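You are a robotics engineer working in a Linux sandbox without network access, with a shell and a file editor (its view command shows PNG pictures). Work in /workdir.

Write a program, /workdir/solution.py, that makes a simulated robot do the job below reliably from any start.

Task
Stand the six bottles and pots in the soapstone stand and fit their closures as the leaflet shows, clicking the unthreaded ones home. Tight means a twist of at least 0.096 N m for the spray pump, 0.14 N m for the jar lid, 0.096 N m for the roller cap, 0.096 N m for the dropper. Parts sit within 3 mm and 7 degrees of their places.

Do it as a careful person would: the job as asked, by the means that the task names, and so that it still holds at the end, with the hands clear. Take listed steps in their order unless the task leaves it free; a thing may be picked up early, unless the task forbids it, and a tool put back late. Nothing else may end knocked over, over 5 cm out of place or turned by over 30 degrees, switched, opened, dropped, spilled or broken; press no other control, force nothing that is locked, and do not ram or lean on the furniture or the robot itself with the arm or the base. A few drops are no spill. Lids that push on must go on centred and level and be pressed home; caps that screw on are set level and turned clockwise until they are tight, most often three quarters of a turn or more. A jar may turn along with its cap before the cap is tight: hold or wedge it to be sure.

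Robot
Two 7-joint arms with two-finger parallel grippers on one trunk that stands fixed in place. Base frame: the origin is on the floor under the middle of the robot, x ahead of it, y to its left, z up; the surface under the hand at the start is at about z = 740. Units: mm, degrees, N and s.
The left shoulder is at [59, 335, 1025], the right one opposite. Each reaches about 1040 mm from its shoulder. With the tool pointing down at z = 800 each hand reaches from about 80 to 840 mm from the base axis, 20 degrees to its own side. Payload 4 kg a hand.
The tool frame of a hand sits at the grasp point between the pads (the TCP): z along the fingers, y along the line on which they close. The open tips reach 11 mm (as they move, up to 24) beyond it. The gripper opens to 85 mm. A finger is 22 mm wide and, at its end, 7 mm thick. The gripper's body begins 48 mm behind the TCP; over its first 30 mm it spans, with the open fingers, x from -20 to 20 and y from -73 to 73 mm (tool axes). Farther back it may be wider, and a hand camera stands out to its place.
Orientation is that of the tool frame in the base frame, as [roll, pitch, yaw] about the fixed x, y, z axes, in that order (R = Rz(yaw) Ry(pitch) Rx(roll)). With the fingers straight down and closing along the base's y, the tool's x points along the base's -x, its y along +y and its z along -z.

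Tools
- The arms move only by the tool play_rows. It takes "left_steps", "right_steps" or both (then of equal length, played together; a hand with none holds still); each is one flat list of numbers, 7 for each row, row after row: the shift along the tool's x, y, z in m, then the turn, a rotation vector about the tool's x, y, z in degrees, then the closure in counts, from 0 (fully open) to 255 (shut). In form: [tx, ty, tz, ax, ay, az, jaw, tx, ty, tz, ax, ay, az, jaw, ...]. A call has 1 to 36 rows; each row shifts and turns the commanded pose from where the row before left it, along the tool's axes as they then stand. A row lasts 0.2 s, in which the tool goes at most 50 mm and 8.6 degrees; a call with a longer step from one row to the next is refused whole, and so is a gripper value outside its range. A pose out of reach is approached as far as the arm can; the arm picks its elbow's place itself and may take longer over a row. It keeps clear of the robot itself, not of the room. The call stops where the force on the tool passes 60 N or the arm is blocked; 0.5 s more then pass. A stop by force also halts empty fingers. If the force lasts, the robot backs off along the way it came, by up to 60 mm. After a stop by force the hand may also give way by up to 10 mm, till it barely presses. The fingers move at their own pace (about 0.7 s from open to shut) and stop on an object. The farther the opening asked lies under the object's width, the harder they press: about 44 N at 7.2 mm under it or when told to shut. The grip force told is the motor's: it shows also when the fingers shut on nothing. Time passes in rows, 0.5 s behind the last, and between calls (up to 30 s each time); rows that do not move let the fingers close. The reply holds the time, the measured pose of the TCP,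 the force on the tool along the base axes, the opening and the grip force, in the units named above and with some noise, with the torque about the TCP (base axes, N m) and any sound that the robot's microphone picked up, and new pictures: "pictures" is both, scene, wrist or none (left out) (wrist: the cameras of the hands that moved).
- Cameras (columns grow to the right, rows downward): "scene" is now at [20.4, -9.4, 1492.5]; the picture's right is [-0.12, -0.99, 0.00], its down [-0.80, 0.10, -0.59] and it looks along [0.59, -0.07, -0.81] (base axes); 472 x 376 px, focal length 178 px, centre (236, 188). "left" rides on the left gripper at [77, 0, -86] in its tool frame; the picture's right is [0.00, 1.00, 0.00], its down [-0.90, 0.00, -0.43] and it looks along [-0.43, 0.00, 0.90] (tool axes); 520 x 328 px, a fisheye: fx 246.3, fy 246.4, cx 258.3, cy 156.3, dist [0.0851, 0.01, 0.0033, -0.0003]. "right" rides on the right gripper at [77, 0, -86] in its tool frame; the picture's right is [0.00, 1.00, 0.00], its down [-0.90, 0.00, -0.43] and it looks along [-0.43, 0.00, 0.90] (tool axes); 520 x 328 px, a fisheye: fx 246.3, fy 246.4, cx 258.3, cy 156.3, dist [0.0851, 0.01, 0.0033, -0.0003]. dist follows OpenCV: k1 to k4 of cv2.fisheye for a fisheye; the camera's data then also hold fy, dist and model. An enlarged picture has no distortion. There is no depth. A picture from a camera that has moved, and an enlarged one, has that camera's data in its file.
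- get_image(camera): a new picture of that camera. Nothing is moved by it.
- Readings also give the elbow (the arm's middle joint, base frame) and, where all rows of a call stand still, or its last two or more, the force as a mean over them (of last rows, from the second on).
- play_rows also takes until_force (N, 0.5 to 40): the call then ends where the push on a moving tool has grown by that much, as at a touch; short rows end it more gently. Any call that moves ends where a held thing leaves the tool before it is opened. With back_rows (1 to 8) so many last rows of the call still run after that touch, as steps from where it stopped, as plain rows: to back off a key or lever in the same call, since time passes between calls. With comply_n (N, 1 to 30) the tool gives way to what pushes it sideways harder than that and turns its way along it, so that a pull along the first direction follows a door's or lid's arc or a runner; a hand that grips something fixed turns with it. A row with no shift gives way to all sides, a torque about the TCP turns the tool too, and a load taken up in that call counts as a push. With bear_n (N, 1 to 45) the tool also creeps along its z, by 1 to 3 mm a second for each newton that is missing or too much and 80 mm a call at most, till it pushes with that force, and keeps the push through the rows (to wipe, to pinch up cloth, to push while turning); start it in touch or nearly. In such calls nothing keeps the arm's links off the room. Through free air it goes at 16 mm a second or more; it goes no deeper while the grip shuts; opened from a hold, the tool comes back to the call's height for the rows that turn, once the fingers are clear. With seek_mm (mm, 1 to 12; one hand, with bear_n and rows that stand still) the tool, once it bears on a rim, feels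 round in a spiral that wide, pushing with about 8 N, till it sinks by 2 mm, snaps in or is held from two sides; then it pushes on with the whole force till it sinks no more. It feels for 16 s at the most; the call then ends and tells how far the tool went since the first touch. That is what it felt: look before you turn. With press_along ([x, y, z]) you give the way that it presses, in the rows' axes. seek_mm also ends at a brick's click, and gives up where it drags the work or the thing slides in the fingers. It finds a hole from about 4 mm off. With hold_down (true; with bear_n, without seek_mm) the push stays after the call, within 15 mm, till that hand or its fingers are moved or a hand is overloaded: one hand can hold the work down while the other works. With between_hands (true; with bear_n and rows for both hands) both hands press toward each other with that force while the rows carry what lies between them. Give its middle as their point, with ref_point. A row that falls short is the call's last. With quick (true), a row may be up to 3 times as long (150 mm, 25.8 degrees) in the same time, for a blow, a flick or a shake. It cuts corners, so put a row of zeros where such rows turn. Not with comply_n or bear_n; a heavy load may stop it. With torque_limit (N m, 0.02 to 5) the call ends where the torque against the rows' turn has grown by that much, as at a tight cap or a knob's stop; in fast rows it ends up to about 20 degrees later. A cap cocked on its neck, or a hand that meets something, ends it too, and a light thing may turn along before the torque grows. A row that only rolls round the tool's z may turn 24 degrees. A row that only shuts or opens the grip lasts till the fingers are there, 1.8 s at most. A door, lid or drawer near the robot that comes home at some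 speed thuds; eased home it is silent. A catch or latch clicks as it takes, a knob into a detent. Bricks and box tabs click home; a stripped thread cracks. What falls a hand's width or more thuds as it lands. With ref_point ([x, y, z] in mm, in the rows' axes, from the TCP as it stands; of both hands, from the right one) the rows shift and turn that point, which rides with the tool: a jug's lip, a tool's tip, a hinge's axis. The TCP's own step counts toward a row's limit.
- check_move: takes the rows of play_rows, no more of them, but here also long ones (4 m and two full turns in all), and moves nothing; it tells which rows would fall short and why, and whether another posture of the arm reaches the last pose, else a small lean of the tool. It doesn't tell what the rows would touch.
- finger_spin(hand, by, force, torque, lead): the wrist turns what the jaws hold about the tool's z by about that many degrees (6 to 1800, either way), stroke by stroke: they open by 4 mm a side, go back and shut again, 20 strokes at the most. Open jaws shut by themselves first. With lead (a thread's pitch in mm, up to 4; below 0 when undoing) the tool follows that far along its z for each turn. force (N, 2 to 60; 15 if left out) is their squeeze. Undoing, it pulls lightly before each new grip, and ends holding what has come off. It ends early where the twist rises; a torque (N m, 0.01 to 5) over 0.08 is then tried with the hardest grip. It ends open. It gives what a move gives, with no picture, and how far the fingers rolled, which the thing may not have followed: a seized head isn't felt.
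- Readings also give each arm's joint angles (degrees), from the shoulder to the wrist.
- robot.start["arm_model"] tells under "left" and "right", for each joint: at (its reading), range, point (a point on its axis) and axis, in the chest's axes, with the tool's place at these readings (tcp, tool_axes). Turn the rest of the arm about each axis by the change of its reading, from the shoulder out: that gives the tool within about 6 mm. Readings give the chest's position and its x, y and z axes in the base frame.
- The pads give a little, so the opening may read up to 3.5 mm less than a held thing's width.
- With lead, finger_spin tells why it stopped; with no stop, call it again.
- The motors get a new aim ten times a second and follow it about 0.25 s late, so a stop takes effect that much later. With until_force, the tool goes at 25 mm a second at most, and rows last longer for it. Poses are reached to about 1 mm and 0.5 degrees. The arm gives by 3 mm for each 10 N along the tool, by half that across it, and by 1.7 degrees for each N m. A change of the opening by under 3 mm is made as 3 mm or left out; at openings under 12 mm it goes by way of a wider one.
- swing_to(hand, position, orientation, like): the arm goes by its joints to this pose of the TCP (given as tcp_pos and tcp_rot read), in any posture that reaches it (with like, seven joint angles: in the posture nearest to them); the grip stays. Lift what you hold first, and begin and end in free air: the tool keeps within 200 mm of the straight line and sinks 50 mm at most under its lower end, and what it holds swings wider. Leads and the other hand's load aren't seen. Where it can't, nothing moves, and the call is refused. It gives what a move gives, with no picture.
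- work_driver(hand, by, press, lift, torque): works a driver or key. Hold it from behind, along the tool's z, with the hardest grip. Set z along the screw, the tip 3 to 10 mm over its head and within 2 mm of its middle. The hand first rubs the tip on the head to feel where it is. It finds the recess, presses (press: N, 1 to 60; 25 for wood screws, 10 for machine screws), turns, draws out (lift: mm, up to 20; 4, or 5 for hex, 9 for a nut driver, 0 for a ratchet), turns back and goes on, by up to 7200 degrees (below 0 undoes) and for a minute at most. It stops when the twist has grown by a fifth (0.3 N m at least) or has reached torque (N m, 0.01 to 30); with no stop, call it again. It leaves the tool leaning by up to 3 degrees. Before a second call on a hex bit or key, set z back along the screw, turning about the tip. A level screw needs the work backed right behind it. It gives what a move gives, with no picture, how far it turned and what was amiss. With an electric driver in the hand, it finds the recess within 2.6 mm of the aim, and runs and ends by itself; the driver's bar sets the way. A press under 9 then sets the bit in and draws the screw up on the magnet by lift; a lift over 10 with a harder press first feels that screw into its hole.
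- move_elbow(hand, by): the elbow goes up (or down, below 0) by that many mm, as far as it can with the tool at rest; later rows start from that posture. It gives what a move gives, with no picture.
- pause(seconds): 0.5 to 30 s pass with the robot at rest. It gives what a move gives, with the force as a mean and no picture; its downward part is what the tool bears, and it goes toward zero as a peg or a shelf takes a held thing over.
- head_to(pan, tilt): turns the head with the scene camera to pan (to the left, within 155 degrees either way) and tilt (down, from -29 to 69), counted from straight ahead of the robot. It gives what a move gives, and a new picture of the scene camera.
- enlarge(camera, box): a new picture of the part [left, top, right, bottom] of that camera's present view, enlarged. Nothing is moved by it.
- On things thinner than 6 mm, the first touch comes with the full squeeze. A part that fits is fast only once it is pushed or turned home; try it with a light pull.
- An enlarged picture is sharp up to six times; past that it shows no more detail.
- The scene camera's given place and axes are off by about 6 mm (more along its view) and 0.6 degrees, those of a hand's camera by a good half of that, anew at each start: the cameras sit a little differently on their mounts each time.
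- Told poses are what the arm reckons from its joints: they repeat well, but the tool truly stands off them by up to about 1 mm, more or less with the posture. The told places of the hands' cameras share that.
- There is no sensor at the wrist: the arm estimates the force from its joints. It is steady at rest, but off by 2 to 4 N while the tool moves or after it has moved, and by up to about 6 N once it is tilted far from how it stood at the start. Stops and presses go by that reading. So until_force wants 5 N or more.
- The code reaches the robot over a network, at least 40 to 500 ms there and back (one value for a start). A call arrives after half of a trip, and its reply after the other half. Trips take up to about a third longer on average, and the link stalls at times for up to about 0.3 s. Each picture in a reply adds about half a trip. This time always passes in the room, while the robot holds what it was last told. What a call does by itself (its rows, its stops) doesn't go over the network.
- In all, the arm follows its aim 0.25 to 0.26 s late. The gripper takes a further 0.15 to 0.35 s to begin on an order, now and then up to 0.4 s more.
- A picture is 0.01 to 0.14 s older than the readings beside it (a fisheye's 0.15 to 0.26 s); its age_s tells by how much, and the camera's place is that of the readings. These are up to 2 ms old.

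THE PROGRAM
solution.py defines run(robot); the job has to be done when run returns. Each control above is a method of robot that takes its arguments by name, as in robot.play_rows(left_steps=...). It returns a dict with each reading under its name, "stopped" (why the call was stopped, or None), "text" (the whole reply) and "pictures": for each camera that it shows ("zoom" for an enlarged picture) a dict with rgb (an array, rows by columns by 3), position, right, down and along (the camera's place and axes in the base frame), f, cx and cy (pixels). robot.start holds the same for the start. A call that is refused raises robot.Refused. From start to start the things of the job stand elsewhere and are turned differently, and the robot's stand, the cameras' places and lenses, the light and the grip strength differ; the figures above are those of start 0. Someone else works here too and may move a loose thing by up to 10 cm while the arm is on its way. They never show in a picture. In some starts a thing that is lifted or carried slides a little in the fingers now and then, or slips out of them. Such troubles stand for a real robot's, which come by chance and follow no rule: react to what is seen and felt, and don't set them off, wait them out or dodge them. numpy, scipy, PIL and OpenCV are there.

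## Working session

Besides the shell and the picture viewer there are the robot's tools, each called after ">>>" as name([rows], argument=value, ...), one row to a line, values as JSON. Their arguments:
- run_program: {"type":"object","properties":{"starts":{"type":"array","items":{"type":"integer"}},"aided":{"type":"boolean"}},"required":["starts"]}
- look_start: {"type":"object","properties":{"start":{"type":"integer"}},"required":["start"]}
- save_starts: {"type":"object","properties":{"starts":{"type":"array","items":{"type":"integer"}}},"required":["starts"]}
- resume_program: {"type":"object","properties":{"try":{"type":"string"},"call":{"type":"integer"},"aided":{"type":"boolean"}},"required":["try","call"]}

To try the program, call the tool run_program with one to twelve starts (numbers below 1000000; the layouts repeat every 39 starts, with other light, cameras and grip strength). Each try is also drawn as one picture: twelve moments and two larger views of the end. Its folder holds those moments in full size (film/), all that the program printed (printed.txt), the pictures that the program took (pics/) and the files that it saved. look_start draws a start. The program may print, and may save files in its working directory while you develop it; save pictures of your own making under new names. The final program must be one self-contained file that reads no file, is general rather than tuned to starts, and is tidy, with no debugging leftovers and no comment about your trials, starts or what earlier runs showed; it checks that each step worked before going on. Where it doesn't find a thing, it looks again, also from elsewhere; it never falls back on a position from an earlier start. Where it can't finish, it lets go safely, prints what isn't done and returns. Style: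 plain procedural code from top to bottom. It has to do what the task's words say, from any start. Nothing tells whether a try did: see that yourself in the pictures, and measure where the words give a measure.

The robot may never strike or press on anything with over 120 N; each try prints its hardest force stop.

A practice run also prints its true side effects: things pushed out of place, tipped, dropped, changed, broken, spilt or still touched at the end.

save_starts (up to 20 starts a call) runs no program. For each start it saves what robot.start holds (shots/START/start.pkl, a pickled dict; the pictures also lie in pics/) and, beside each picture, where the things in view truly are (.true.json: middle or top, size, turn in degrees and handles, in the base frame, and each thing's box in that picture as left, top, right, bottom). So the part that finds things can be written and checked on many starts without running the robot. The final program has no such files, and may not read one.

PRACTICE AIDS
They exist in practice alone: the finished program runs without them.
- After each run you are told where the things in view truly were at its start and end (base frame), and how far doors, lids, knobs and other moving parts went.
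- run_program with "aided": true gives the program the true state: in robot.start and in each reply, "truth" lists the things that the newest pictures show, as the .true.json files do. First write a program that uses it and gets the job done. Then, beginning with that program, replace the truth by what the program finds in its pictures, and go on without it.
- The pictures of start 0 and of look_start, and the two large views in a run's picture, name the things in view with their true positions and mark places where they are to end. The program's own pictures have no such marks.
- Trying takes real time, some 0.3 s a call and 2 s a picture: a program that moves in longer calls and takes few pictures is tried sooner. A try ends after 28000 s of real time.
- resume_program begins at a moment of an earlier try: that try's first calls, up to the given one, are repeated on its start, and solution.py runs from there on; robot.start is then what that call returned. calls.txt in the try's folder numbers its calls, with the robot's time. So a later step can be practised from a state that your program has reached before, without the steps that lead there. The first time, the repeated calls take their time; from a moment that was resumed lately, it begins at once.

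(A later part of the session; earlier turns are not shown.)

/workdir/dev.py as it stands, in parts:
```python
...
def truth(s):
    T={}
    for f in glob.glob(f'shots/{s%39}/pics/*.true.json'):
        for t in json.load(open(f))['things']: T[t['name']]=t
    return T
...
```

```bash
cd /workdir && cat dbg.py x5.py lib.py res.sh mk.sh sh.sh par.sh t30.py
```

```text
import pickle as _pickle, time as _time, copy as _copy
np.set_printoptions(precision=2, suppress=True, linewidth=170)
DBG = {"n": 0, "views": [], "tag": "", "t0": _time.time()}
_call, _make_view = call, make_view
def call(control, **arguments):
    reply = _call(control, **arguments)
    DBG["n"] += 1
    for l in reply["text"].splitlines():
        if l.startswith("heard"): note("  ", l)
    return reply
def make_view(picture, hand=None):
    view = _make_view(picture, hand)
    view["n"] = DBG["n"]
    DBG["views"].append(dict({k: v for k, v in view.items() if k != "rgb"}, tag=DBG["tag"], poses=dict(POSES), done=list(DONE), time=NOW["time_s"],
                             joints=angles(hand) if hand else None))
    return view
def dump():
    _pickle.dump({"views": DBG["views"], "ROOM": ROOM, "POSES": POSES, "CAMERAS": CAMERAS, "ARMS": ARMS, "NOW": {k: v for k, v in NOW.items() if k != "pictures"}, "extra": DBG.get("extra")}, open("log.pkl", "wb"))
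_Setback_init = Setback.__init__
def _init(self, *a):
    _Setback_init(self, *a)
    open("setbacks.txt", "a").write(f"{DBG['n']} {NOW.get('time_s')} {a}\n")
Setback.__init__ = _init

def _fmt(x):
    if isinstance(x, (float, np.floating)): return f"{x:.2f}"
    if isinstance(x, np.ndarray) and x.shape == (4, 4): return f"<{x[:3,3].round(1)} t{angle_between(x[:3,2],UP):.1f}>"
    if isinstance(x, (list, tuple)): return "(" + " ".join(_fmt(y) for y in x) + ")"
    return str(x)
def note(*a):
    open("notes.txt", "a").write(f"{DBG['n']} {NOW['time_s']:.0f}s v{len(DBG['views'])} " + " ".join(_fmt(x) for x in a) + "\n")
def extra_text():
    keys = [k for k in NOW if k not in ("text", "pictures")]
    return " / ".join(l for l in NOW["text"].splitlines() if l.split(":")[0].strip() not in keys or l.split(":")[0].strip() not in DBG.setdefault("keys", set(LINK["robot"].start)))[:300]
def describe(p):
    g = p['grip']
    return f"{p['hand'][0]} c{p['cost']:.1f} w{p['size']:.0f} pl{p['play']} pick{lean_of(p['start']@g):.0f} put{lean_of(p['goal']@g):.0f} tipz{(g[:3,3]+g[:3,2]*tip_reach(p['size']))[2]:.0f}"
def checkpoint(label):
    DBG.setdefault("checks", []).append((DBG["n"], label, _copy.deepcopy(dict(ROOM=ROOM, POSES=POSES, CAMERAS=CAMERAS, ARMS=ARMS, HELD=HELD, LAST=LAST, TAKEN=TAKEN, JAWS=JAWS, DONE=DONE))))
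    _pickle.dump(DBG["checks"], open("checks.pkl", "wb"))
    note("CHECKPOINT", label)
def restore(robot, blob):
    import base64
    state = _pickle.loads(base64.b64decode(blob))
    LINK["robot"] = robot
    NOW.update(robot.start)
    for shape in PARTS.values(): prepare_shape(shape)
    for k, v in state.items():
        globals()[k].update(v) if k != "DONE" else DONE.extend(v)
def run(robot):
    import traceback
    try:
        DBG["tag"] = "room"
        if "BLOB" in globals():
            restore(robot, BLOB)
        else:
            begin(robot)
            DBG["tag"] = "survey"
            look_over()
        for name in [*POCKETS, *SEATS]:
            DBG["tag"] = name
            if name in DONE or (name in SEATS and SEATS[name][0] not in DONE):
                continue
            for attempt in range(4):
                checkpoint(f"begin {name}")
                try:
                    try:
                        install(name)
                        break
                    except Setback as e:
                        note("SETBACK", name, e)
                        recover()
                except Exception:
                    note("ERROR", traceback.format_exc()[-600:])
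            dump()
        for hand in HANDS: rest(hand)
        print("not done:", [n for n in GRIPS if n not in DONE], round(_time.process_time()))
    finally:
        dump()
import glob,pickle,time,sys,json
for _f in sorted(glob.glob('/workdir/src/[a-x]_*.py')): exec(compile(open(_f).read(),_f,'exec'))
from dev import load,truth,tile,ortho
from PIL import Image
np.set_printoptions(precision=2,suppress=True,linewidth=170)
for _s in PARTS.values(): prepare_shape(_s)
def start_of(s):
    st=pickle.load(open(f'/workdir/shots/{s%39}/start.pkl','rb'));NOW.update(st);learn_arms(st);learn_cameras(st)
    ROOM.clear();ROOM.update(top=740.,fixtures={},boards={});POSES.clear();HELD.clear()
    return st
def load_run(d,images=True):
    d='/workdir/runs/'+d
    L=pickle.load(open(d+'/log.pkl','rb'))
    for k,g in (('ROOM',ROOM),('POSES',POSES),('CAMERAS',CAMERAS),('ARMS',ARMS),('NOW',NOW)): g.clear();g.update(L[k])
    F=sorted([f for f in glob.glob(d+'/pics/*.png') if '/000_' not in f],key=lambda f:int(f.split('/')[-1].split('_')[0]))
    if len(F)!=len(L['views']): print('COUNT',len(F),len(L['views']))
    for v,f in zip(L['views'],F):
        v['file']=f
        if images: v['rgb']=np.array(Image.open(v['file']).convert('RGB'))
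    return L
def pix(v):
    if 'rgb' not in v: v['rgb']=np.array(Image.open(v['file']).convert('RGB'))
    return v
def draw(v,name,pose,col=(255,0,0),im=None,k=1,reach=1.2,show_found=False):
    im=cv2.resize(v['rgb'],None,fx=k,fy=k,interpolation=cv2.INTER_CUBIC) if im is None else im
    m=match_edges(name,pose,v,reach)
    for p,n,o,s in zip(m['pixels'],m['normals'],m['offsets'],m['strength']):
        if show_found and s>6: cv2.circle(im,tuple(((p+o*n)*k-.5).round().astype(int).tolist()),0,(0,255,0),-1)
        cv2.circle(im,tuple((p*k-.5).round().astype(int).tolist()),0 if k<2 else 1,col,-1)
    return im
def survey_of(d):
    L=load_run(d);V=[v for v in L['views'] if v['tag']=='survey']
    for h in HANDS:
        W=[v for v in L['views'] if v['hand']==h and v['tag'] in('cal','survey')]
        for v in W: v['pose']=v['told']@CAMERAS[h]['fix']
        calibrate(h,W)
    for k,b in ROOM['boards'].items():
        b=fit('board',b,V,(20,12,6,3,1.5),(30,30,2,.2,.2,3));ROOM['boards'][k]=b;ROOM['fixtures'][k]=prism(b,*BOARD['half'],-10,0)
    return L,V
def crop(v,name,pose,size=150,col=(255,0,0),r=None,**kw):
    c=placed(pose,UP*PARTS[name]['height']/2);r=r or np.hypot(PARTS[name]['height']/2,PARTS[name]['radius']*1.3)*1.15+2
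    p=project(v,c);h=r*v['f']/np.linalg.norm(c-v['pose'][:3,3]);k=size/(2*h)
    M=np.array([[k,0,-(p[0]-h)*k+.5*k-.5],[0,k,-(p[1]-h)*k+.5*k-.5]]);im=cv2.warpAffine(v['rgb'],M,(size,size),flags=cv2.INTER_CUBIC)
    im=(255*(im/255.)**.8).astype('u1')
    if col is not None:
      m=match_edges(name,pose,v,1.2)
      for q in m['pixels']:
        x,y=((q-p+h)*k-.5).round().astype(int)
        if 0<=x<size and 0<=y<size: im[y,x]=col
    return im
def err(name,pose,T):
    if name not in T: return None
    t=T[name];c=placed(pose,UP*PARTS[name]['height']/2)
    return np.r_[c-t['centre'],angle_between(pose[:3,2],UP)-t['tilt']]

def note(*a): pass
def state(d,label,k=0):
    L=load_run(d,False);C=[c for c in pickle.load(open(f'/workdir/runs/{d}/checks.pkl','rb')) if c[1]==label or c[0]==label][k]
    for key,v in C[2].items():
        g=globals()[key];g.clear();g.extend(v) if key=='DONE' else g.update(v)
    return L
def plot(c,r=110,size=330):
    im=np.full((size,size,3),255,'u1');k=size/2/r
    P=lambda p:(np.array([c[1]-p[...,1],c[0]-p[...,0]]).T*k+size/2).round().astype(np.int32)
    for n,rows in [(n,[row]) for n,row in ROOM['fixtures'].items() if n in(0,1,'leaflet')]+[(n,part_prisms(n,p)) for n,p in POSES.items()]:
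        for row in rows:
            ring=ring_points([(0,row[12],row[15])])[0][0]*[1,row[13]/row[12],0]
            pts=np.r_[ring+UP*row[14],ring-UP*row[14]]@row[:9].reshape(3,3).T+row[9:12]
            cv2.polylines(im,[cv2.convexHull(P(pts))],True,(200,0,0) if n in GRIPS else (0,0,200) if n in SLEEVES else (0,150,0),1)
    return im
#!/bin/bash
# res.sh RUN LABEL xfile : build solution.py with the checkpoint state embedded
cd /workdir && python3 - "$1" "$2" <<'PY'
import pickle,sys,base64
C=[c for c in pickle.load(open(f'runs/{sys.argv[1]}/checks.pkl','rb')) if c[1]==sys.argv[2] or str(c[0])==sys.argv[2]][0]
open('/tmp/blob.py','w').write(f'\nBLOB = {base64.b64encode(pickle.dumps(C[2]))!r}\n');print('n',C[0],C[1])
PY
./mk.sh /tmp/blob.py $3
#!/bin/sh
cd /workdir && cat src/[a-x]_*.py dbg.py "$@" > solution.py && python3 -m py_compile solution.py
#!/bin/bash
# show notes compactly: sh.sh RUN [from] [to]
sed -n "${2:-1},${3:-\$}p" /workdir/runs/$1/notes.txt | sed -E 's/(left|right) joints allow a turn about the tool.s z of: \[[^]]*\]//; s/(left|right) joints allow.*//; s/stopped in row ([0-9]+) \((left|right) hand\): the force on the tool changed[^/]*/TOUCH\1/; s/stopped in row ([0-9]+) \((left|right) hand\): the torque grew[^/]*/TORQUE\1/; s/ None / /; s/\[ +/[/g; s/ +/ /g' | grep -v CHECKPOINT | cut -c1-${W:-210}
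#!/bin/bash
# par.sh script args... : split args over two processes
export OMP_NUM_THREADS=1 OPENBLAS_NUM_THREADS=1; s=$1; shift; a=("$@"); h=$(( (${#a[@]}+1)/2 ))
python3 $s "${a[@]:0:$h}" > /tmp/o1 2>&1 & python3 $s "${a[@]:$h}" > /tmp/o2 2>&1; wait; cat /tmp/o1 /tmp/o2
exec(open('lib.py').read())
def home(name):
    if name in POCKETS: return POSES['stand']@frame(np.eye(3),[*POCKETS[name],-STAND['depth']])
    return POSES[SEATS[name][0]]@frame(np.eye(3),UP*SEATS[name][1])
def desc(p):
    if p is None: return 'NONE'
    g=p['grip'];return f"{p['hand'][0]} c{p['cost']:.1f} w{p['size']:.0f} pl{p['play']} pick{lean_of(p['start']@g):.0f} put{lean_of(p['goal']@g):.0f} tipz{(g[:3,3]+g[:3,2]*tip_reach(p['size']))[2]:.0f}"
for d in sys.argv[1:]:
    L=load_run('010_start'+d,False);P,F=pickle.load(open(f'/tmp/found{d}.pkl','rb'));POSES.update(P)
    B=ROOM['boards']
    print('==',d)
    for n in [*POCKETS,*SEATS]:
        t=time.time();H=home(n);out=[]
        if n in POSES:
          out.append(f'tilt{angle_between(POSES[n][:3,2],UP):.0f}')
          for k in range(3):
            p=plan_move(n,H[None] if n in LABELLED else spun(H,4 if n in POCKETS else 24),95 if n in SLEEVED else 30,70 if n in SLEEVED else 35)
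            if p: out.append(desc(p));break
            p=plan_parking(n);out.append('PARK '+desc(p))
            if not p: break
            POSES[n]=p['goal']
        POSES[n]=H
        print(n[:12].ljust(12),f'{time.time()-t:.0f}s',' | '.join(out),flush=True)
```

```bash
cd /workdir && cat src/g_find.py; cat dev.py | head -60; free -m; nproc
```

```text
def hues(view, pixels):
    """For each of some pixels: its tint against the stand's, its brightness against the picture's, and its contrast."""
    if "hues" not in view:
        smooth = cv2.GaussianBlur(view["rgb"].astype(np.float32), (0, 0), 1.0)
        bright = np.log(smooth.max(axis=2) + 6)
        scale = view["f"] / max(view["pose"][2, 3] - ROOM["top"], 100)
        contrast = cv2.GaussianBlur(np.hypot(*np.gradient(bright)) * scale, (0, 0), 1.5 * scale)
        layers = [tint(smooth) - CAMERAS[view["hand"]]["white"], bright - np.percentile(bright[::8, ::8], 60), contrast]
        view["hues"] = cv2.resize((1000 * np.dstack(layers)).astype(np.int16), None, fx=0.5, fy=0.5, interpolation=cv2.INTER_AREA)
    return sample(view["hues"], pixels / 2) / np.float32(1000)


def likeness(name, hue):
    """From 0 to 1: how well hues agree with a thing's colour."""
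    start, run = np.array(COLOURS[name][:2]), np.subtract(COLOURS[name][2:4], COLOURS[name][:2])
    off = hue[..., :2] - start
    off = off - np.clip(off @ run / (run @ run), 0, 1)[..., None] * run
    alike = np.exp(-0.5 * (off * off).sum(axis=-1) / COLOURS[name][4] ** 2)
    dark = np.clip((-0.3 - hue[..., 2]) / 0.35, 0, 1)
    if name in DARK:
        return alike * dark
    if name in MIRRORING:
        return alike * np.clip((hue[..., 3] - 0.03) / 0.06, 0, 1) * (1 - 0.7 * dark)
    return alike * (1 - dark) if COLOURS[name][4] < 0.055 else alike


def templates(name):
    """A thing's outline, thinned to few points, for each direction from which it may be seen."""
    shape = PARTS[name]
    if "templates" not in shape:
        table = []
        for pitch in np.arange(3.75, 180, 7.5):
            for spin in np.arange(5, 90, 10) if shape["square"] else [0]:
                edges = outline(name, shape["middle"] + 330 * turn(UP * spin) @ turn([0, pitch, 0]) @ UP)
                total = np.cumsum(edges["weights"])
                picks = np.searchsorted(total, (np.arange(44) + 0.5) / 44 * total[-1])
                table.append(np.c_[edges["points"], edges["outward"], edges["outer"]][picks])
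        shape["templates"] = np.array(table).reshape(24, -1, 44, 7)
    return shape["templates"]


def attitudes(name):
    """The ways in which a thing may lie or stand, and which of them need nothing to lean on."""
    shape = PARTS[name]
    leaning = (68, 79, 100, 111, 122) if shape["height"] > 6 * shape["radius"] else range(15, 170, 15)
    tilts = shape["rests"] + [tilt for tilt in leaning if np.abs(np.subtract(shape["rests"], tilt)).min() > 8]
    rotations = []
    for tilt in (0,) if name in SLEEVES else tilts:
        count = max(1, round(np.sin(np.radians(tilt)) * np.clip(0.7 * shape["height"], 24, 60)))
        spins = (0,) if not shape["square"] else (0, 15, 30, 45, 60, 75) if count == 1 else (0, 22, 45, 68)
        rotations += [(heading, tilt, spin) for heading in np.arange(count) * 360 / count for spin in spins]
    steady = [tilt in shape["rests"] and (spin == 0 or tilt % 180 == 0) for _, tilt, spin in rotations]
    return Rotation.from_euler("ZYZ", rotations, degrees=True).as_matrix(), np.array(steady)


def evidence(name, view, centre, radius):
    """Round a place, for sixteen outward directions: how much each spot looks like the thing's edge."""
    scale = view["f"] / np.linalg.norm(centre - view["pose"][:3, 3])
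    cell, half = 1.3 * scale, int(radius / 1.3) + 2
    corner = project(view, centre) - cell * half
    pixels = corner + cell * np.stack(np.meshgrid(*[np.arange(2 * half)] * 2), axis=-1)
    picture = sample(cv2.GaussianBlur(colours(view), (0, 0), 0.35 * cell), pixels) / np.float32(16)
    slack = 2 if PARTS[name]["extent"] < 24 else 3
    alike = cv2.GaussianBlur(likeness(name, hues(view, pixels)).astype(np.float32), (0, 0), 0.65 * slack)
    down, right = np.gradient(picture, axis=(0, 1))
    whole = (down ** 2 + right ** 2).sum(axis=2) + 1e-6
    slopes = np.gradient(alike)
    maps = np.zeros((2, 16, 2 * half, 2 * half), np.float32)
    for k, angle in enumerate(np.arange(8) * np.pi / 8):
        part = ((np.cos(angle) * right + np.sin(angle) * down) ** 2).sum(axis=2)
        edge = ((part / whole) ** 3 * part / (part + 50)).astype(np.float32)
        edge = cv2.GaussianBlur(cv2.dilate(edge, np.ones((slack, slack)), anchor=(slack - 2, slack - 2)), (0, 0), 0.4 * slack)
        fall = -1.5 * slack * (np.cos(angle) * slopes[1] + np.sin(angle) * slopes[0])
        maps[0, k], maps[0, k + 8], maps[1, k], maps[1, k + 8] = edge, edge, edge + fall, edge - fall
    return np.where(inside(view, pixels) & ~covered(view, name, pixels), maps, np.float32(0.5)), corner, cell


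def covered(view, name, pixels, grow=0.0):
    """Which pixels of a view show the fingers or things other than the named one."""
    mask = np.zeros(view["rgb"].shape[:2], np.uint8)
    rows = screens(view, name)
    for row in rows[inside(view, project(view, rows[:, 9:12]), -200)]:
        half, corner = row[12] + grow, row[15]
        ring = ring_points([(0, half, corner)])[0][0, ::3] * [1, (row[13] + grow) / half, 0]
        points = np.r_[ring + UP * (row[14] + grow), ring - UP * (row[14] + grow)] @ row[:9].reshape(3, 3).T + row[9:12]
        cv2.fillConvexPoly(mask, cv2.convexHull(np.clip(project(view, points), -3000, 3000).astype(np.int32)), 1)
    return sample(mask, pixels) > 0


def floors(place, radius):
    """The heights of what a thing near a place may rest on."""
    levels = []
    for pose, half in [(pose, BOARD["half"]) for pose in ROOM["boards"].values()] + [(POSES["stand"], STAND["half"])]:
        beyond = (np.abs(placed(inverse(pose), [*place[:2], 0])[:2]) - half).max()
        if beyond <= -radius:
            return [pose[2, 3]]
        if beyond < radius:
            levels += [pose[2, 3], (pose[2, 3] + ROOM["top"]) / 2]
    return levels + [ROOM["top"]]


def guesses(name, place, views, count):
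    """The poses near a place at which a thing's outline agrees best with some views."""
    shape, table = PARTS[name], templates(name)
    rotations, steady = attitudes(name)
    skin = shape["points"][:, ::4].reshape(-1, 3) - shape["middle"]
    centres = np.c_[np.tile(place[:2], (len(rotations), 1)), -(rotations[:, 2] @ skin.T).min(axis=1)]
    spread = np.arange(-6, 7) * np.clip(shape["extent"] / 11, 1.5, 3)
    levels = np.unique(floors(place, shape["extent"]))
    centres[:, 2] += levels[0]
    shifts = np.stack(np.meshgrid(spread, spread, levels - levels[0]), axis=-1).reshape(-1, 3)
    scores = np.zeros((len(rotations), len(shifts)), np.float32)
    middle = centres.mean(axis=0)
    for view in views:
        maps, corner, cell = evidence(name, view, middle, 1.25 * shape["extent"] + 0.5 * np.ptp(centres[:, 2]) + 28)
        eye = np.einsum("nij,ni->nj", rotations, unit(view["pose"][:3, 3] - centres))
        heading = np.degrees(np.arctan2(eye[:, 1], eye[:, 0])) % 360
        rest = heading % 90 if shape["square"] else 0 * heading
        edges = table[np.minimum(np.degrees(np.arccos(eye[:, 2])) // 7.5, 23).astype(int), (rest // 10).astype(int) % 9]
        turned = (rotations @ turn((heading - rest)[:, None] * UP)).transpose(0, 2, 1)
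        points = (edges[..., :3] - shape["middle"]) @ turned + centres[:, None]
        pixels = project(view, points)
        outward = project(view, points + edges[..., 3:6] @ turned) - pixels
        bins = np.round(np.arctan2(outward[..., 1], outward[..., 0]) * 8 / np.pi) % 16 + 16 * edges[..., 6]
        size = maps.shape[-1]
        cells = np.clip(np.round((pixels - corner) / cell), 0, size - 1)
        moves = np.round((project(view, middle + shifts) - project(view, middle)) / cell) @ [1, size]
        index = ((bins * size + cells[..., 1]) * size + cells[..., 0]).astype(np.int32)
        for column in index.T:
            scores += maps.take(column[:, None] + moves.astype(np.int32), mode="clip")
    best, poses = scores.max(axis=1) / 44 / len(views) + 0.1 * steady, []
    while len(poses) < count and np.isfinite(best.max()):
        k = best.argmax()
        poses.append((best[k], frame(rotations[k], centres[k] + shifts[scores[k].argmax()] - rotations[k] @ shape["middle"])))
        alike = rotations[:, :, 2] @ rotations[k, :, 2] > np.cos(np.radians(min(32, 900 / shape["height"])))
        if shape["square"]:
            alike &= np.abs(rotations[k, :, 0] @ rotations[:, :, :2]).max(axis=1) > 0.9
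        best[alike] = -np.inf
    return poses


def rested(name, pose):
    """The nearest pose in which a thing lies flat on the table, a board or the stand; None if far from any."""
    shape = PARTS[name]
    heading = np.degrees(np.arctan2(pose[1, 2], pose[0, 2]))
    tilt = min(shape["rests"], key=lambda rest: abs(rest - angle_between(pose[:3, 2], UP)), default=90)
    rotation = turn(unit(np.cross(UP, pose[:3, 2] + [1e-9, 0, 0])) * (tilt - angle_between(pose[:3, 2], UP))) @ pose[:3, :3]
    if shape["square"] and tilt % 180:
        choices = [turn(UP * heading) @ turn([0, tilt, 0]) @ turn(UP * spin) for spin in range(0, 360, 90)]
        rotation = max(choices, key=lambda choice: choice[:, 0] @ pose[:3, 0])
    centre = placed(pose, shape["middle"])
    flat = frame(rotation, centre - rotation @ shape["middle"])
    drop = placed(flat, shape["skin"])[:, 2].min() - floors(centre, 0)[0]
    return shifted(flat, -UP * drop) if abs(drop) < 6 and np.linalg.norm(turn_between(pose, flat)) < 28 else None


def merit(name, pose, views):
    """How much speaks for a pose: edges found and colours that agree, less those that are missing."""
    total = length = 0.0
    for view in views:
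        match = match_edges(name, pose, view, 1.2)
        near = np.exp(-(match["offsets"] / np.hypot(1.0, 0.7 * match["scale"])) ** 2)
        found = near * np.clip((match["strength"] - 3) / 8, 0, 1)
        within, without = (likeness(name, hues(view, match["pixels"] + match["normals"] * match["scale"] * step))
                           for step in (-1.5, 2.0))
        total += match["weights"] @ (found - 0.4 + 0.4 * match["outer"] * (within - without - 0.3))
        length += match["weights"] @ match["outer"]
    return total / (length + 40)


def refined(name, pose, views, reaches=(4, 3, 2, 1.5, 1.2)):
    """The merit and pose that a rough pose leads to; lying flat is favoured over leaning."""
    pose = fit(name, pose, views, reaches, (8, 8, 4) + ((0.2,) * 3 if name in SLEEVES else (12,) * 3))
    score, flat = merit(name, pose, views), rested(name, pose)
    if flat is not None:
        flat = fit(name, flat, views, (2.5, 1.5, 1.2), (8, 8, 0.5, 0.3, 0.3, 12))
        score, pose = max((score, pose), (merit(name, flat, views) + 0.06, flat), key=lambda pair: pair[0])
    return score, pose


def views_of(place, views, count):
    """Some of the views that show a place, from directions as unlike as can be."""
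    place = np.array([*place[:2], ROOM["top"] + 25])
    views = [view for view in views if inside(view, project(view, place), 4)]
    rays = [unit(view["pose"][:3, 3] - place) for view in views]
    worth = [ray[2] ** 2 * (1 if inside(view, project(view, ball(place, 35))).all() else 0.4)
             for ray, view in zip(rays, views)]
    chosen = []
    while len(chosen) < min(count, len(views)):
        chosen.append(max(range(len(views)), key=lambda k: worth[k] * min(
            [40] + [angle_between(rays[k], rays[other]) for other in chosen])))
    return [views[k] for k in dict.fromkeys(chosen)]


def search_at(name, place, views, least=0.0, count=6):
    """The merit and the best pose of a thing near a place."""
    views = views_of(place, views, 5)
    best = (-1.0, None)
    for score, pose in guesses(name, place, views[:4], count) if views else ():
        if score > least:
            best = max(best, refined(name, pose, views), key=lambda pair: pair[0])
            least = max(least, 0.8 * score)
    return best


def search_sleeve(name, views):
    """The merit and the best pose of a thing standing in its sleeve."""
    sleeve = SLEEVED[name]
    views = views_of(POSES[sleeve][:3, 3], views, 5)
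    shoulder = next(ring[0] for ring in PARTS[name]["rings"] if ring[1] > SLEEVES[sleeve][2] + 1)
    pose = fit(name, shifted(POSES[sleeve], UP * (SLEEVES[sleeve][0] - shoulder)), views, (3, 2, 1.2), (2, 2, 3, 2, 2, 2))
    return merit(name, pose, views), pose


def colour_spots(names, views):
    """For each thing, the places on the table where the views agree on its colour."""
    step = 3
    grid = np.stack(np.meshgrid(*[np.arange(low, high, step) for low, high in zip(ROOM["low"], ROOM["high"])],
                                indexing="ij"), axis=-1)
    points = np.c_[grid.reshape(-1, 2), np.full(grid[..., 0].size, ROOM["top"] + 19)]
    cells, shades = [], []
    for view in views:
        pixels = project(view, points)
        shown = np.nonzero(inside(view, pixels))[0]
        cells.append(shown[~covered(view, None, pixels[shown], 2.5)])
        shades.append(hues(view, pixels[cells[-1]]))
    cells, shades = np.concatenate(cells), np.concatenate(shades)
    counts = np.bincount(cells, minlength=len(points)) + 0.5
    free = prism_distance(points, np.array([ROOM["fixtures"].get("leaflet", ROOM["fixtures"]["back wall"])]))[0] > 6
    on_stand = (np.abs(placed(inverse(POSES["stand"]), points)[:, :2]) < np.add(STAND["half"], 4)).all(axis=1)
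    on_board = sum((np.abs(placed(inverse(pose), points)[:, :2]) < np.subtract(BOARD["half"], 16)).all(axis=1)
                   for pose in ROOM["boards"].values())
    spots = {}
    for name in names:
        votes = np.bincount(cells, likeness(name, shades), len(points)) / counts * free
        votes *= on_board if name in SLEEVES else np.where(on_stand & (abs(COLOURS[name][0]) < 0.1), 0.2, 1)
        shape = PARTS[name]
        sizes = {shape["radius"], max(shape["radius"], 0.5 * shape["height"] * shape["square"])}
        found = []
        for size in sizes:
            near, wide = (ndimage.gaussian_filter(votes.reshape(grid.shape[:2]), 0.55 * size / step * k) for k in (1, 3))
            peak = near - 0.7 * wide
            tops = (peak == ndimage.maximum_filter(peak, 5)) & (peak > max(0.02, 0.2 * peak.max()))
            found += zip(peak[tops] / max(peak.max(), 1e-6), grid[tops])
        spots[name] = []
        for _, place in sorted(found, key=lambda pair: -pair[0]):
            if all(np.linalg.norm(place - earlier) > 7 for earlier in spots[name]):
                spots[name].append(place)
    return spots


def overlap(name, pose):
    """How deep a thing at a pose would be inside the others."""
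    rows = [row for thing, at in POSES.items() if thing not in (name, "stand") for row in part_prisms(thing, at)]
    shape = PARTS[name]
    points = placed(pose, np.r_[shape["skin"][::3], np.linspace(0, shape["height"], 12)[:, None] * UP])
    return -prism_distance(points, np.array(rows)).min() if rows else -1.0


def search(names, views):
    """Look for things in views and note those found, the plainest first; returns the places left in doubt."""
    for enough, tries in ((0.42, 3), (0.3, 6), (0.18, 10)):
        found = []
        for name, places in colour_spots([name for name in names if name not in POSES], views).items():
            least = 0.45
            if SLEEVED.get(name) in POSES:
                found.append((*search_sleeve(name, views), name, True))
            for place in places[:tries]:
                found.append((*search_at(name, place, views, least), name, False))
                least = max(least, found[-1][0] + 0.15)
        found.sort(key=lambda entry: -entry[0] * PARTS[entry[2]]["radius"] ** 0.3)
        for score, pose, name, sleeved in found:
            if score > enough and name not in POSES and (sleeved or overlap(name, pose) < 3.5):
                POSES[name] = pose
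    return [(name, pose) for score, pose, name, _ in found if name not in POSES and score > 0 and overlap(name, pose) < 6]
import numpy as np, json, cv2, glob, pickle
from PIL import Image
def load(f):
    f=f[:-4] if f.endswith('.png') else f
    p=json.load(open(f+'.json'))
    for k in('position','right','down','along'): p[k]=np.array(p[k],float)
    p['rgb']=np.array(Image.open(f+'.png').convert('RGB'))
    return p
def truth(s):
    T={}
    for f in glob.glob(f'shots/{s%39}/pics/*.true.json'):
        for t in json.load(open(f))['things']: T[t['name']]=t
    return T
def ray(p,u,v):
    x,y=(u-p['cx'])/p['f'],(v-p['cy'])/p['f']
    if 'dist' in p:
        x,y=cv2.fisheye.undistortPoints(np.array([[[x,y]]]),np.eye(3),np.array(p['dist']))[0,0]
    return x*p['right']+y*p['down']+p['along']
def onz(p,u,v,z):
    d=ray(p,u,v); return p['position']+d*(z-p['position'][2])/d[2]
def proj(p,P):
    P=np.asarray(P,float)-p['position']; z=P@p['along']
    return np.stack([p['cx']+p['f']*(P@p['right'])/z,p['cy']+p['f']*(P@p['down'])/z],-1)
def ortho(p,origin,ex,ey,xr,yr,s=4,grid=10,lab=2,col=(255,255,0),gam=1.0):
    X,Y=np.meshgrid(np.arange(xr[0],xr[1],1/s),np.arange(yr[0],yr[1],1/s))
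    uv=proj(p,np.array(origin)+X[...,None]*ex+Y[...,None]*ey)-0.5
    o=cv2.remap(p['rgb'],uv[...,0].astype('f'),uv[...,1].astype('f'),cv2.INTER_CUBIC)
    o=(255*(o/255.)**gam).astype('u1')
    if grid:
      for x in range(-300,300,grid):
        if xr[0]<=x<xr[1]:
            o[::6,int((x-xr[0])*s)]=col
            if x%(grid*lab)==0: cv2.putText(o,str(x),(int((x-xr[0])*s)+1,10),0,0.35,col)
        if yr[0]<=x<yr[1]:
            o[int((x-yr[0])*s),::6]=col
            if x%(grid*lab)==0: cv2.putText(o,str(x),(0,int((x-yr[0])*s)-1),0,0.35,col)
    return o
def tile(ims,cols,out='/tmp/a.png'):
    w=max(i.shape[1] for i in ims);h=max(i.shape[0] for i in ims)
    M=np.zeros((h*((len(ims)+cols-1)//cols),w*cols,3),'u1')
    for k,i in enumerate(ims): M[h*(k//cols):h*(k//cols)+i.shape[0],w*(k%cols):w*(k%cols)+i.shape[1]]=i
    Image.fromarray(M).save(out)
               total        used        free      shared  buff/cache   available
Mem:            3984         341        3384          13         487        3643
Swap:              0           0           0
2
```

```bash
cd /workdir && ls runs | tr '\n' ' '; W=170 ./sh.sh 014_start9 | grep -v -E "  press|  spin|last look|arrive|grip |hold " | head -150
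```

```text
002_start1 004_start0 005_start0 006_start0 007_start14 007_start22 007_start4 008_start0 009_start0 009_start32 010_start0 010_start10 010_start14 010_start18 010_start19 010_start21 010_start27 010_start3 010_start30 010_start33 010_start6 010_start9 011_start27 011_start6 011_start9 012_start9 013_start9 014_start0 014_start1 014_start10 014_start14 014_start2 014_start21 014_start3 014_start9 152 197s v66 missing ()
164 217s v70 inspect almond oil bottle 0.52 <[698.5 -426. 750.2] t0.1> (0.52 0.52)
164 217s v70 plan almond oil bottle r c1.7 w32 pl13 pick10 put10 tipz22 None
181 253s v73 seat almond oil bottle (0.91 0.22) [-0.06 -0.1 -0.04] [-0. -0. 0.02]
183 260s v73 down [0.34 0.18 -0.44] [0.5 -0.9 2.4] 32.00 0 ose now lies on the 
196 277s v76 seated almond oil bottle 0.58 (0.65 -0.48 0.20) -0.09
209 298s v80 inspect roller bottle 0.73 <[565.3 156.1 750.4] t0.1> (0.73 0.73)
209 298s v80 plan roller bottle l c1.0 w26 pl13 pick10 put10 tipz18 None
223 325s v83 seat roller bottle (0.85 0.31) [-0.35 -0. 0.02] [0. 0. 0.07]
225 331s v83 down [0.44 0.34 1.27] [0.2 0.1 2.2] 25.90 0 ose now lies on the 
238 347s v86 seated roller bottle 0.76 (0.49 0.13 0.10) 0.27
250 368s v90 inspect rose water bottle 0.75 <[732.3 347. 750.5] t0.0> (0.75 0.75)
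250 368s v90 plan rose water bottle l c1.1 w36 pl13 pick0 put0 tipz25 None
264 391s v93 seat rose water bottle (0.83 0.30) [-0.15 0.03 0.02] [0. 0. 0.01]
266 398s v93 down [0.44 0.32 -0.45] [0.8 1.1 1.2] 35.80 0 ose now lies on the 
278 416s v96 seated rose water bottle 0.67 (0.16 -0.51 0.12) 1.21
291 436s v100 inspect powder shaker 0.87 <[542.3 -488.8 750.4] t0.0> (0.87 0.87)
291 436s v100 plan powder shaker r c2.0 w42 pl13 pick0 put0 tipz17 None
307 468s v103 seat powder shaker (0.82 0.27) [0.41 -0.03 0.02] [-0. -0. -0.02]
309 475s v103 down [0.28 0.09 0.41] [-1.4 0.3 1.6] 41.90 0 ose now lies on the 
322 492s v106 seated powder shaker 0.75 (0.75 -0.44 0.48) 0.74
336 511s v110 inspect kohl pot 0.42 <[661.8 -293. 750. ] t0.1> (0.42 0.42)
336 511s v110 plan kohl pot r c2.8 w30 pl13 pick0 put0 tipz16 None
350 541s v113 seat kohl pot (0.95 0.20) [-0.31 0.21 -0.02] [0. -0. -0.08]
352 548s v113 down [0.51 -0.46 -0.45] [-0.2 -0.6 2.6] 30.10 0 ose now lies on the 
363 561s v116 seated kohl pot 0.68 (0.93 -0.43 0.57) 0.41
377 589s v120 inspect cream jar 0.62 <[663.3 327.7 749.9] t0.3> (0.62 0.62)
377 589s v120 plan cream jar l c4.8 w42 pl13 pick10 put10 tipz24 None
391 611s v123 seat cream jar (1.00 0.19) [-0.29 0.37 0.01] [0. 0. 0.08]
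393 617s v123 down [-0.89 -1.18 -0.12] [-0.8 -1.1 2. ] 41.30 0 ose now lies on the 
404 631s v126 seated cream jar 0.52 (0.16 -0.71 0.70) -0.16
416 652s v130 inspect spray pump 0.73 <[635.4 326.8 763.2] t89.7> (0.73 0.73)
416 652s v130 plan spray pump l c9.4 w26 pl13 pick30 put60 tipz75 None
431 679s v133 seat spray pump (0.63 0.61) [-0.13 0.27 -0.01] [-0.01 -0.01 -0.03]
435 688s v134 seat spray pump (0.81 0.70) [-0.34 0.11 -0.06] [0.01 0.04 -0.09]
436 694s v134 down [0.33 -0.16 5.24] [0.5 -1.2 0.6] 25.90 0 ose now lies on the 
447 709s v137 seated spray pump 0.70 (0.90 5.21 0.19) 
447 709s v137 upright spray pump right 0.00 120 [36. 38. -0. 79. 0. 63. 14.]
453 733s v137 spin 120.00 2 [-2.23 0.09 0.5 ] 
455 746s v137 spin 120.00 2 [-1.05 -0.38 0.8 ] 
457 758s v137 spin 120.00 2 [-1.11 1.11 3.2 ] 
459 770s v137 spin 120.00 2 [-0.35 0.47 3.9 ] 
461 783s v137 spin 120.00 2 [-0.45 0.81 5.1 ] 
463 795s v137 spin 120.00 2 [-0.76 0.29 6.3 ] 
465 812s v137 spin 2.00 2 [-0.71 -0.28 4. ] the twist at the wrist rose to
467 825s v137 spin 2.00 2 [-0.18 0.2 4.9 ] the twist at the wrist rose to
468 826s v137 screwed spray pump 724.00 2
481 842s v140 seated spray pump 0.70 (0.92 -0.96 0.34) 
494 866s v144 inspect spray nozzle 0.76 <[617.1 220.8 750.5] t0.0> (0.76 0.76)
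494 866s v144 plan spray nozzle l c4.0 w15 pl13 pick10 put10 tipz7 None
506 885s v147 seat spray nozzle (0.77 0.81) [-0.88 -0.04 -0.01] [-0.02 0.01 0. ]
508 891s v147 down [0.11 -0.36 4.24] [-0.1 1.2 1.4] 14.70 0 ose now lies on the 
509 892s v147 press 8 -0.10 [0.2 0.4 4.1] 0
510 894s v147 press 8.00 -0.10 [0.1 0.4 4. ] 0
511 895s v147 press 8.00 -0.10 [0.2 0.4 4. ] 0
512 896s v147 press 8.00 -0.10 [0.2 0.4 4. ] 0
513 898s v147 press 8.00 -0.10 [0.2 0.4 4. ] 0
514 899s v147 press 8.00 0.00 [0.2 0.3 4. ] 0
515 900s v147 press 8.00 0.00 [0.2 0.3 3.9] 0
516 902s v147 press 8.00 0.00 [0.1 0.3 4. ] 0
517 903s v147 press 8.00 0.00 [0.2 0.2 3.9] 0
518 904s v147 press 8.00 0.00 [0.2 0.3 4. ] 0
519 906s v147 press 8.00 0.00 [0.2 0.2 3.9] 0
520 907s v147 press 8.00 0.00 [0.2 0.2 3.9] 0
521 909s v147 press 8.00 0.00 [0.3 0.2 3.9] 0
522 910s v147 press 8.00 0.00 [0.2 0.2 3.9] 0
523 912s v147 press 8.00 0.00 [0.4 0.1 3.9] 0
524 913s v147 press 8.00 0.00 [0.3 0.1 3.8] 0
525 914s v147 press 8.00 0.00 [0.3 0.2 3.7] 0
526 916s v147 press 8.00 0.00 [0.3 0.2 3.8] 0
527 917s v147 press 8.00 0.00 [0.3 0.2 3.7] 0
528 918s v147 press 8.00 0.00 [0.3 0.1 3.7] 0
529 921s v147 press 8.00 0.00 [0.4 0.1 3.7] 0
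530 922s v147 press 8.00 0.00 [0.4 0.1 3.7] 0
531 923s v147 press 8.00 0.00 [0.4 0. 3.7] 0
532 925s v147 press 8.00 0.00 [0.5 0.1 3.7] 0
533 926s v147 pressed [0.73 0.89 4.24] [1.1 0. 1.4] 14.70 0 
544 941s v150 seated spray nozzle 0.61 (0.60 4.06 0.96) 
544 941s v150 upright spray nozzle right 0.00 0 [36. 36. 0. 76. -0. 68. 104.]
549 963s v150 press 8 0.20 [1.1 0.4 3.9] 0
550 964s v150 press 8.00 0.20 [0.2 -0.2 5.2] 0
551 966s v150 press 13.50 0.30 [0.6 0.1 6.6] 0
552 968s v150 press 13.50 0.30 [0.6 0.1 6.6] 0
553 970s v150 press 13.50 0.30 [0.6 0.1 6.5] 0
554 971s v150 press 13.50 0.30 [0.6 0.1 6.5] 0
555 972s v150 press 13.50 0.30 [0.6 0.1 6.6] 0
556 974s v150 press 13.50 0.30 [0.6 0.1 6.5] 0
557 975s v150 press 13.50 0.30 [0.7 0.1 6.5] 0
558 977s v150 press 13.50 0.30 [0.6 0.1 6.6] 0
559 978s v150 press 13.50 0.30 [0.6 0.1 6.6] 0
560 979s v150 press 13.50 0.30 [0.6 0.1 6.5] 0
561 981s v150 press 13.50 0.30 [0.6 0.2 6.5] 0
562 982s v150 press 13.50 0.30 [0.7 0. 6.6] 0
563 984s v150 press 13.50 0.30 [0.6 0.1 6.5] 0
564 985s v150 press 13.50 0.30 [0.6 0.2 6.5] 0
565 986s v150 press 13.50 0.30 [0.7 0.2 6.5] 0
566 988s v150 press 13.50 0.30 [0.6 0.1 6.5] 0
567 989s v150 press 13.50 0.30 [0.6 0.2 6.5] 0
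568 990s v150 press 13.50 0.30 [0.6 0.1 6.4] 0
569 992s v150 press 13.50 0.30 [0.6 0.1 6.4] 0
570 993s v150 press 13.50 0.30 [0.5 0.2 6.5] 0
571 994s v150 press 13.50 0.30 [0.5 0.2 6.5] 0
572 996s v150 press 13.50 0.30 [0.5 0.1 6.5] 0
573 997s v150 thumb spray nozzle False
583 1009s v153 seated spray nozzle 0.61 (0.96 3.96 0.21) 
583 1009s v153 SETBACK spray nozzle the spray nozzle is not home
583 1009s v153 upright spray nozzle right 0.00 0 [36. 36. 0. 76. -0. 68. 124.]
587 1021s v153 press 8 0.00 [-0.3 0.9 4.6] 0
588 1023s v153 press 8.00 0.10 [-0.3 0.8 4.6] 0
589 1024s v153 press 8.00 0.10 [-0.2 0.8 4.6] 0
590 1025s v153 press 8.00 0.10 [-0.2 0.8 4.6] 0
591 1027s v153 press 8.00 0.10 [-0.2 0.8 4.6] 0
592 1028s v153 press 8.00 0.10 [-0.2 0.8 4.6] 0
593 1029s v153 press 8.00 0.10 [-0.2 0.8 4.6] 0
594 1031s v153 press 8.00 0.10 [-0.2 0.8 4.6] 0
595 1032s v153 press 8.00 0.10 [-0.2 0.9 4.6] 0
596 1033s v153 press 8.00 0.10 [-0.2 0.9 4.6] 0
597 1035s v153 press 8.00 0.10 [-0.2 0.9 4.5] 0
598 1036s v153 press 8.00 0.10 [-0.2 1. 4.6] 0
599 1038s v153 press 8.00 0.10 [-0.2 0.9 4.5] 0
600 1039s v153 press 8.00 0.10 [-0.2 0.9 4.6] 0
601 1040s v153 press 8.00 0.10 [-0.2 0.9 4.6] 0
602 1042s v153 press 8.00 0.10 [-0.2 0.9 4.6] 0
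603 1043s v153 press 8.00 0.10 [-0.1 0.9 4.5] 0
604 1044s v153 press 8.00 0.10 [-0.1 0.9 4.6] 0
605 1046s v153 press 8.00 0.10 [-0.2 0.9 4.5] 0
606 1047s v153 press 8.00 0.10 [-0.1 0.9 4.5] 0
607 1048s v153 press 8.00 0.10 [-0.1 0.9 4.5] 0
608 1050s v153 press 8.00 0.10 [-0.1 0.9 4.5] 0
609 1051s v153 press 8.00 0.10 [-0.2 1. 4.5] 0
610 1052s v153 press 8.00 0.10 [-0.1 0.9 4.5] 0
611 1054s v153 thumb spray nozzle False
621 1065s v156 seated spray nozzle 0.57 (1.16 3.65 0.50) 
621 1065s v156 SETBACK spray nozzle the spray nozzle is not home
621 1065s v156 upright spray nozzle right 0.00 0 [36. 36. 0. 76. -0. 68. 114.]
625 1077s v156 press 8 0.10 [-1.3 -0.4 4.4] 0
626 1078s v156 press 8.00 0.10 [-1.3 -0.5 4.4] 0
627 1080s v156 press 8.00 0.10 [-1.3 -0.5 4.4] 0
628 1081s v156 press 8.00 0.10 [-1.2 -0.5 4.4] 0
629 1082s v156 press 8.00 0.10 [-1.3 -0.5 4.3] 0
630 1084s v156 press 8.00 0.10 [-1.3 -0.5 4.4] 0
631 1085s v156 press 8.00 0.10 [-1.3 -0.5 4.5] 0
632 1086s v156 press 8.00 0.10 [-1.3 -0.4 4.4] 0
633 1088s v156 press 8.00 0.10 [-1.3 -0.4 4.4] 0
634 1089s v156 press 8.00 0.10 [-1.3 -0.5 4.4] 0
635 1091s v156 press 8.00 0.10 [-1.2 -0.5 4.4] 0
636 1092s v156 press 8.00 0.10 [-1.2 -0.5 4.3] 0
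637 1093s v156 press 8.00 0.10 [-1.2 -0.5 4.3] 0
638 1095s v156 press 8.00 0.10 [-1.2 -0.5 4.3] 0
639 1096s v156 press 8.00 0.10 [-1.2 -0.5 4.3] 0
```

```bash
cd /workdir && python3 - <<'E'
exec(open('lib.py').read())
T=truth(21)
for k,v in T.items(): print(k,{a:b for a,b in v.items() if a not in('name','box')})
E
ls shots | wc -l; grep -h -c . runs/014_start{0,3,9,21}/setbacks.txt; for s in 0 3 9 21; do cut -d' ' -f3- runs/014_start$s/setbacks.txt | sed -E 's/[0-9.-]+//g' | cut -c1-110| sort | uniq -c | sort -rn | head -12; echo; done
```

```text
soapstone stand {'centre': [586.0, -80.0, 751.0], 'size': [250.0, 140.0, 23.0], 'yaw': -149.0, 'tilt': 0, 'foot_top_z': [740.0, 763.0]}
rose water bottle {'centre': [716.0, 233.0, 793.0], 'size': [36.0, 36.0, 86.0], 'yaw': 11.0, 'tilt': 0, 'foot_top_z': [750.0, 836.0]}
roller bottle {'centre': [518.0, 361.0, 786.0], 'size': [26.0, 26.0, 72.0], 'yaw': -128.0, 'tilt': 0, 'foot_top_z': [750.0, 822.0]}
almond oil bottle {'centre': [638.0, -482.0, 784.0], 'size': [32.0, 32.0, 68.0], 'yaw': 175.0, 'tilt': 0, 'foot_top_z': [750.0, 818.0]}
cream jar {'centre': [787.0, 208.0, 767.0], 'size': [48.0, 48.0, 34.0], 'yaw': -44.0, 'tilt': 0, 'foot_top_z': [750.0, 784.0]}
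kohl pot {'centre': [724.0, -338.0, 770.0], 'size': [30.0, 30.0, 40.0], 'yaw': -84.0, 'tilt': 0, 'foot_top_z': [750.0, 790.0]}
powder shaker {'centre': [531.0, -400.0, 781.0], 'size': [42.0, 42.0, 62.0], 'yaw': 43.0, 'tilt': 0, 'foot_top_z': [750.0, 812.0]}
inner disc {'centre': [614.0, 260.0, 757.0], 'size': [41.0, 41.0, 14.0], 'yaw': 53.0, 'tilt': 0, 'foot_top_z': [750.0, 764.0]}
spray pump {'centre': [729.0, 292.0, 762.0], 'size': [26.0, 26.0, 94.0], 'yaw': 101.0, 'tilt': 89, 'foot_top_z': [749.0, 776.0]}
spray nozzle {'centre': [809.0, 364.0, 757.0], 'size': [15.0, 15.0, 14.0], 'yaw': -132.0, 'tilt': 14, 'foot_top_z': [747.0, 766.0]}
spray cap {'centre': [779.0, -23.0, 753.0], 'size': [26.0, 26.0, 26.0], 'yaw': -54.0, 'tilt': 0, 'foot_top_z': [740.0, 766.0]}
jar lid {'centre': [736.0, 126.0, 762.0], 'size': [50.0, 50.0, 24.0], 'yaw': -2.0, 'tilt': 0, 'foot_top_z': [750.0, 774.0]}
roller ball insert {'centre': [474.0, 316.0, 748.0], 'size': [17.0, 17.0, 21.0], 'yaw': 145.0, 'tilt': 99, 'foot_top_z': [737.0, 759.0]}
roller cap {'centre': [471.0, 244.0, 752.0], 'size': [24.0, 24.0, 30.0], 'yaw': 85.0, 'tilt': 90, 'foot_top_z': [740.0, 764.0]}
dropper {'centre': [679.0, -396.0, 763.0], 'size': [25.0, 25.0, 90.0], 'yaw': -79.0, 'tilt': 93, 'foot_top_z': [746.0, 780.0]}
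sifter {'centre': [464.0, -408.0, 747.0], 'size': [34.0, 34.0, 14.0], 'yaw': -4.0, 'tilt': 0, 'foot_top_z': [740.0, 754.0]}
40
8
13
11
11
      4 ('the right hand has no free way to [  ]',)
      3 ('there is no way to grip the rose water bottle',)
      1 ('the left hand did not get there: stopped in row  (left hand): the held thing left the tool; the commanded po

      4 ('the spray nozzle is not home',)
      4 ('no hand gets over the spray cap',)
      2 ('the right hand has no free way to [  ]',)
      2 ('the left hand has no free way to [  ]',)
      1 ('swing_to was refused: it found no way there; nothing moved',)

      4 ('the spray nozzle is not home',)
      3 ('no hand gets over the spray cap',)
      2 ('swing_to was refused: it found no way there; nothing moved',)
      1 ('the shaker cap is not home',)
      1 ('the fingers met something on the way to the spray cap',)

      4 ('there is no way to grip the spray pump',)
      4 ('the roller cap does not go in',)
      2 ('swing_to was refused: it found no way there; nothing moved',)
      1 ('the right hand did not get there: stopped in row  (right hand): the held thing left the tool; the commanded 
```

```bash
cd /workdir && for s in 0 3 9 21; do tail -n 3 runs/014_start$s/printed.txt | cut -c1-200; wc -l < runs/014_start$s/calls.txt; ls runs/014_start$s/pics/*.png | wc -l; stat -c '%y' runs/014_start$s/pics/000_scene.png runs/014_start$s/log.pkl; F=$(ls -tr runs/014_start$s/pics/*.png); stat -c '%y' $(echo "$F" | sed -n '5p;60p;$p'); done; ls -la --time-style=full-iso runs/010_start0 runs/010_start33| cut -c30-; du -sh runs; df -h /workdir | tail -1; cat t20.py; ls x*.py
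```

```text
not done: ['roller bottle', 'rose water bottle', 'spray pump', 'spray nozzle', 'spray cap', 'roller ball insert', 'roller cap'] 332
1575
364
1970-01-01 00:00:00.000000000 +0000
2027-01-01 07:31:49.035149665 +0000
1970-01-01 00:00:00.000000000 +0000
1970-01-01 00:00:00.000000000 +0000
1970-01-01 00:00:00.000000000 +0000
not done: ['spray nozzle', 'spray cap', 'roller ball insert'] 304
1666
317
1970-01-01 00:00:00.000000000 +0000
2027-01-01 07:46:40.855182260 +0000
1970-01-01 00:00:00.000000000 +0000
1970-01-01 00:00:00.000000000 +0000
1970-01-01 00:00:00.000000000 +0000
not done: ['spray nozzle', 'spray cap'] 264
1743
326
1970-01-01 00:00:00.000000000 +0000
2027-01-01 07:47:27.195183954 +0000
1970-01-01 00:00:00.000000000 +0000
1970-01-01 00:00:00.000000000 +0000
1970-01-01 00:00:00.000000000 +0000
not done: ['spray pump', 'spray nozzle', 'spray cap', 'roller cap'] 314
1455
305
1970-01-01 00:00:00.000000000 +0000
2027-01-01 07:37:22.904018620 +0000
1970-01-01 00:00:00.000000000 +0000
1970-01-01 00:00:00.000000000 +0000
1970-01-01 00:00:00.000000000 +0000


4096 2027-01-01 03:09:31.778574481 +0000 .
4096 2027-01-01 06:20:42.182993715 +0000 ..
2750 1970-01-01 00:00:00.000000000 +0000 calls.txt
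4096 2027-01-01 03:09:31.762574480 +0000 film
4150 1970-01-01 00:00:00.000000000 +0000 film.png
9437 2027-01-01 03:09:22.174889867 +0000 log.pkl
4096 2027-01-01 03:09:19.636348798 +0000 pics
 309 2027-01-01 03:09:22.170574129 +0000 printed.txt
 481 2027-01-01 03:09:03.742251625 +0000 setbacks.txt
9438 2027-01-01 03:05:51.150743325 +0000 solution.py



4096 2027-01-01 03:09:37.614574694 +0000 .
4096 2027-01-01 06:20:42.182993715 +0000 ..
2943 1970-01-01 00:00:00.000000000 +0000 calls.txt
4096 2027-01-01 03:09:37.598574693 +0000 film
1596 1970-01-01 00:00:00.000000000 +0000 film.png
4000 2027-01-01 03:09:27.244236094 +0000 log.pkl
4096 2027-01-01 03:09:24.305644789 +0000 pics
 311 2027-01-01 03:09:27.238745505 +0000 printed.txt
 288 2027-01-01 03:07:37.494570304 +0000 setbacks.txt
9438 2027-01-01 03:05:16.784281343 +0000 solution.py
1.3G	runs
/dev/vda        252G  2.8G   79G   4% /
exec(open('lib.py').read())
for d in sys.argv[1:]:
    L,V=survey_of(d if '_' in d else '010_start'+d);s=int(d.split('start')[-1]);T=truth(s);t=time.time()
    F=search(list(PARTS),V);out=[f'== {d} t{time.time()-t:.0f}'];ms=[]
    for n in PARTS:
        if n in POSES:
            vs=views_of(placed(POSES[n],PARTS[n]['middle']),V,5);m=merit(n,POSES[n],vs);e=err(n,POSES[n],T);ms.append(m)
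            if m<.25 or (e is not None and (abs(e[:2]).max()>3 or abs(e[3])>7)): out.append(f'  {n} {m:.2f} {e.round() if e is not None else POSES[n][:3,3].round()}')
        else: out.append(f'  {n} MISSING {T.get(n,{}).get("centre")} {[p[:3,3].round().tolist() for k,p in F if k==n][:2]}')
    print('\n'.join(out),flush=True)
    pickle.dump((dict(POSES),F),open(f'/tmp/found{s}.pkl','wb'))
x1.py
x2.py
x3.py
x4.py
x5.py
x6.py
xlib.py
```

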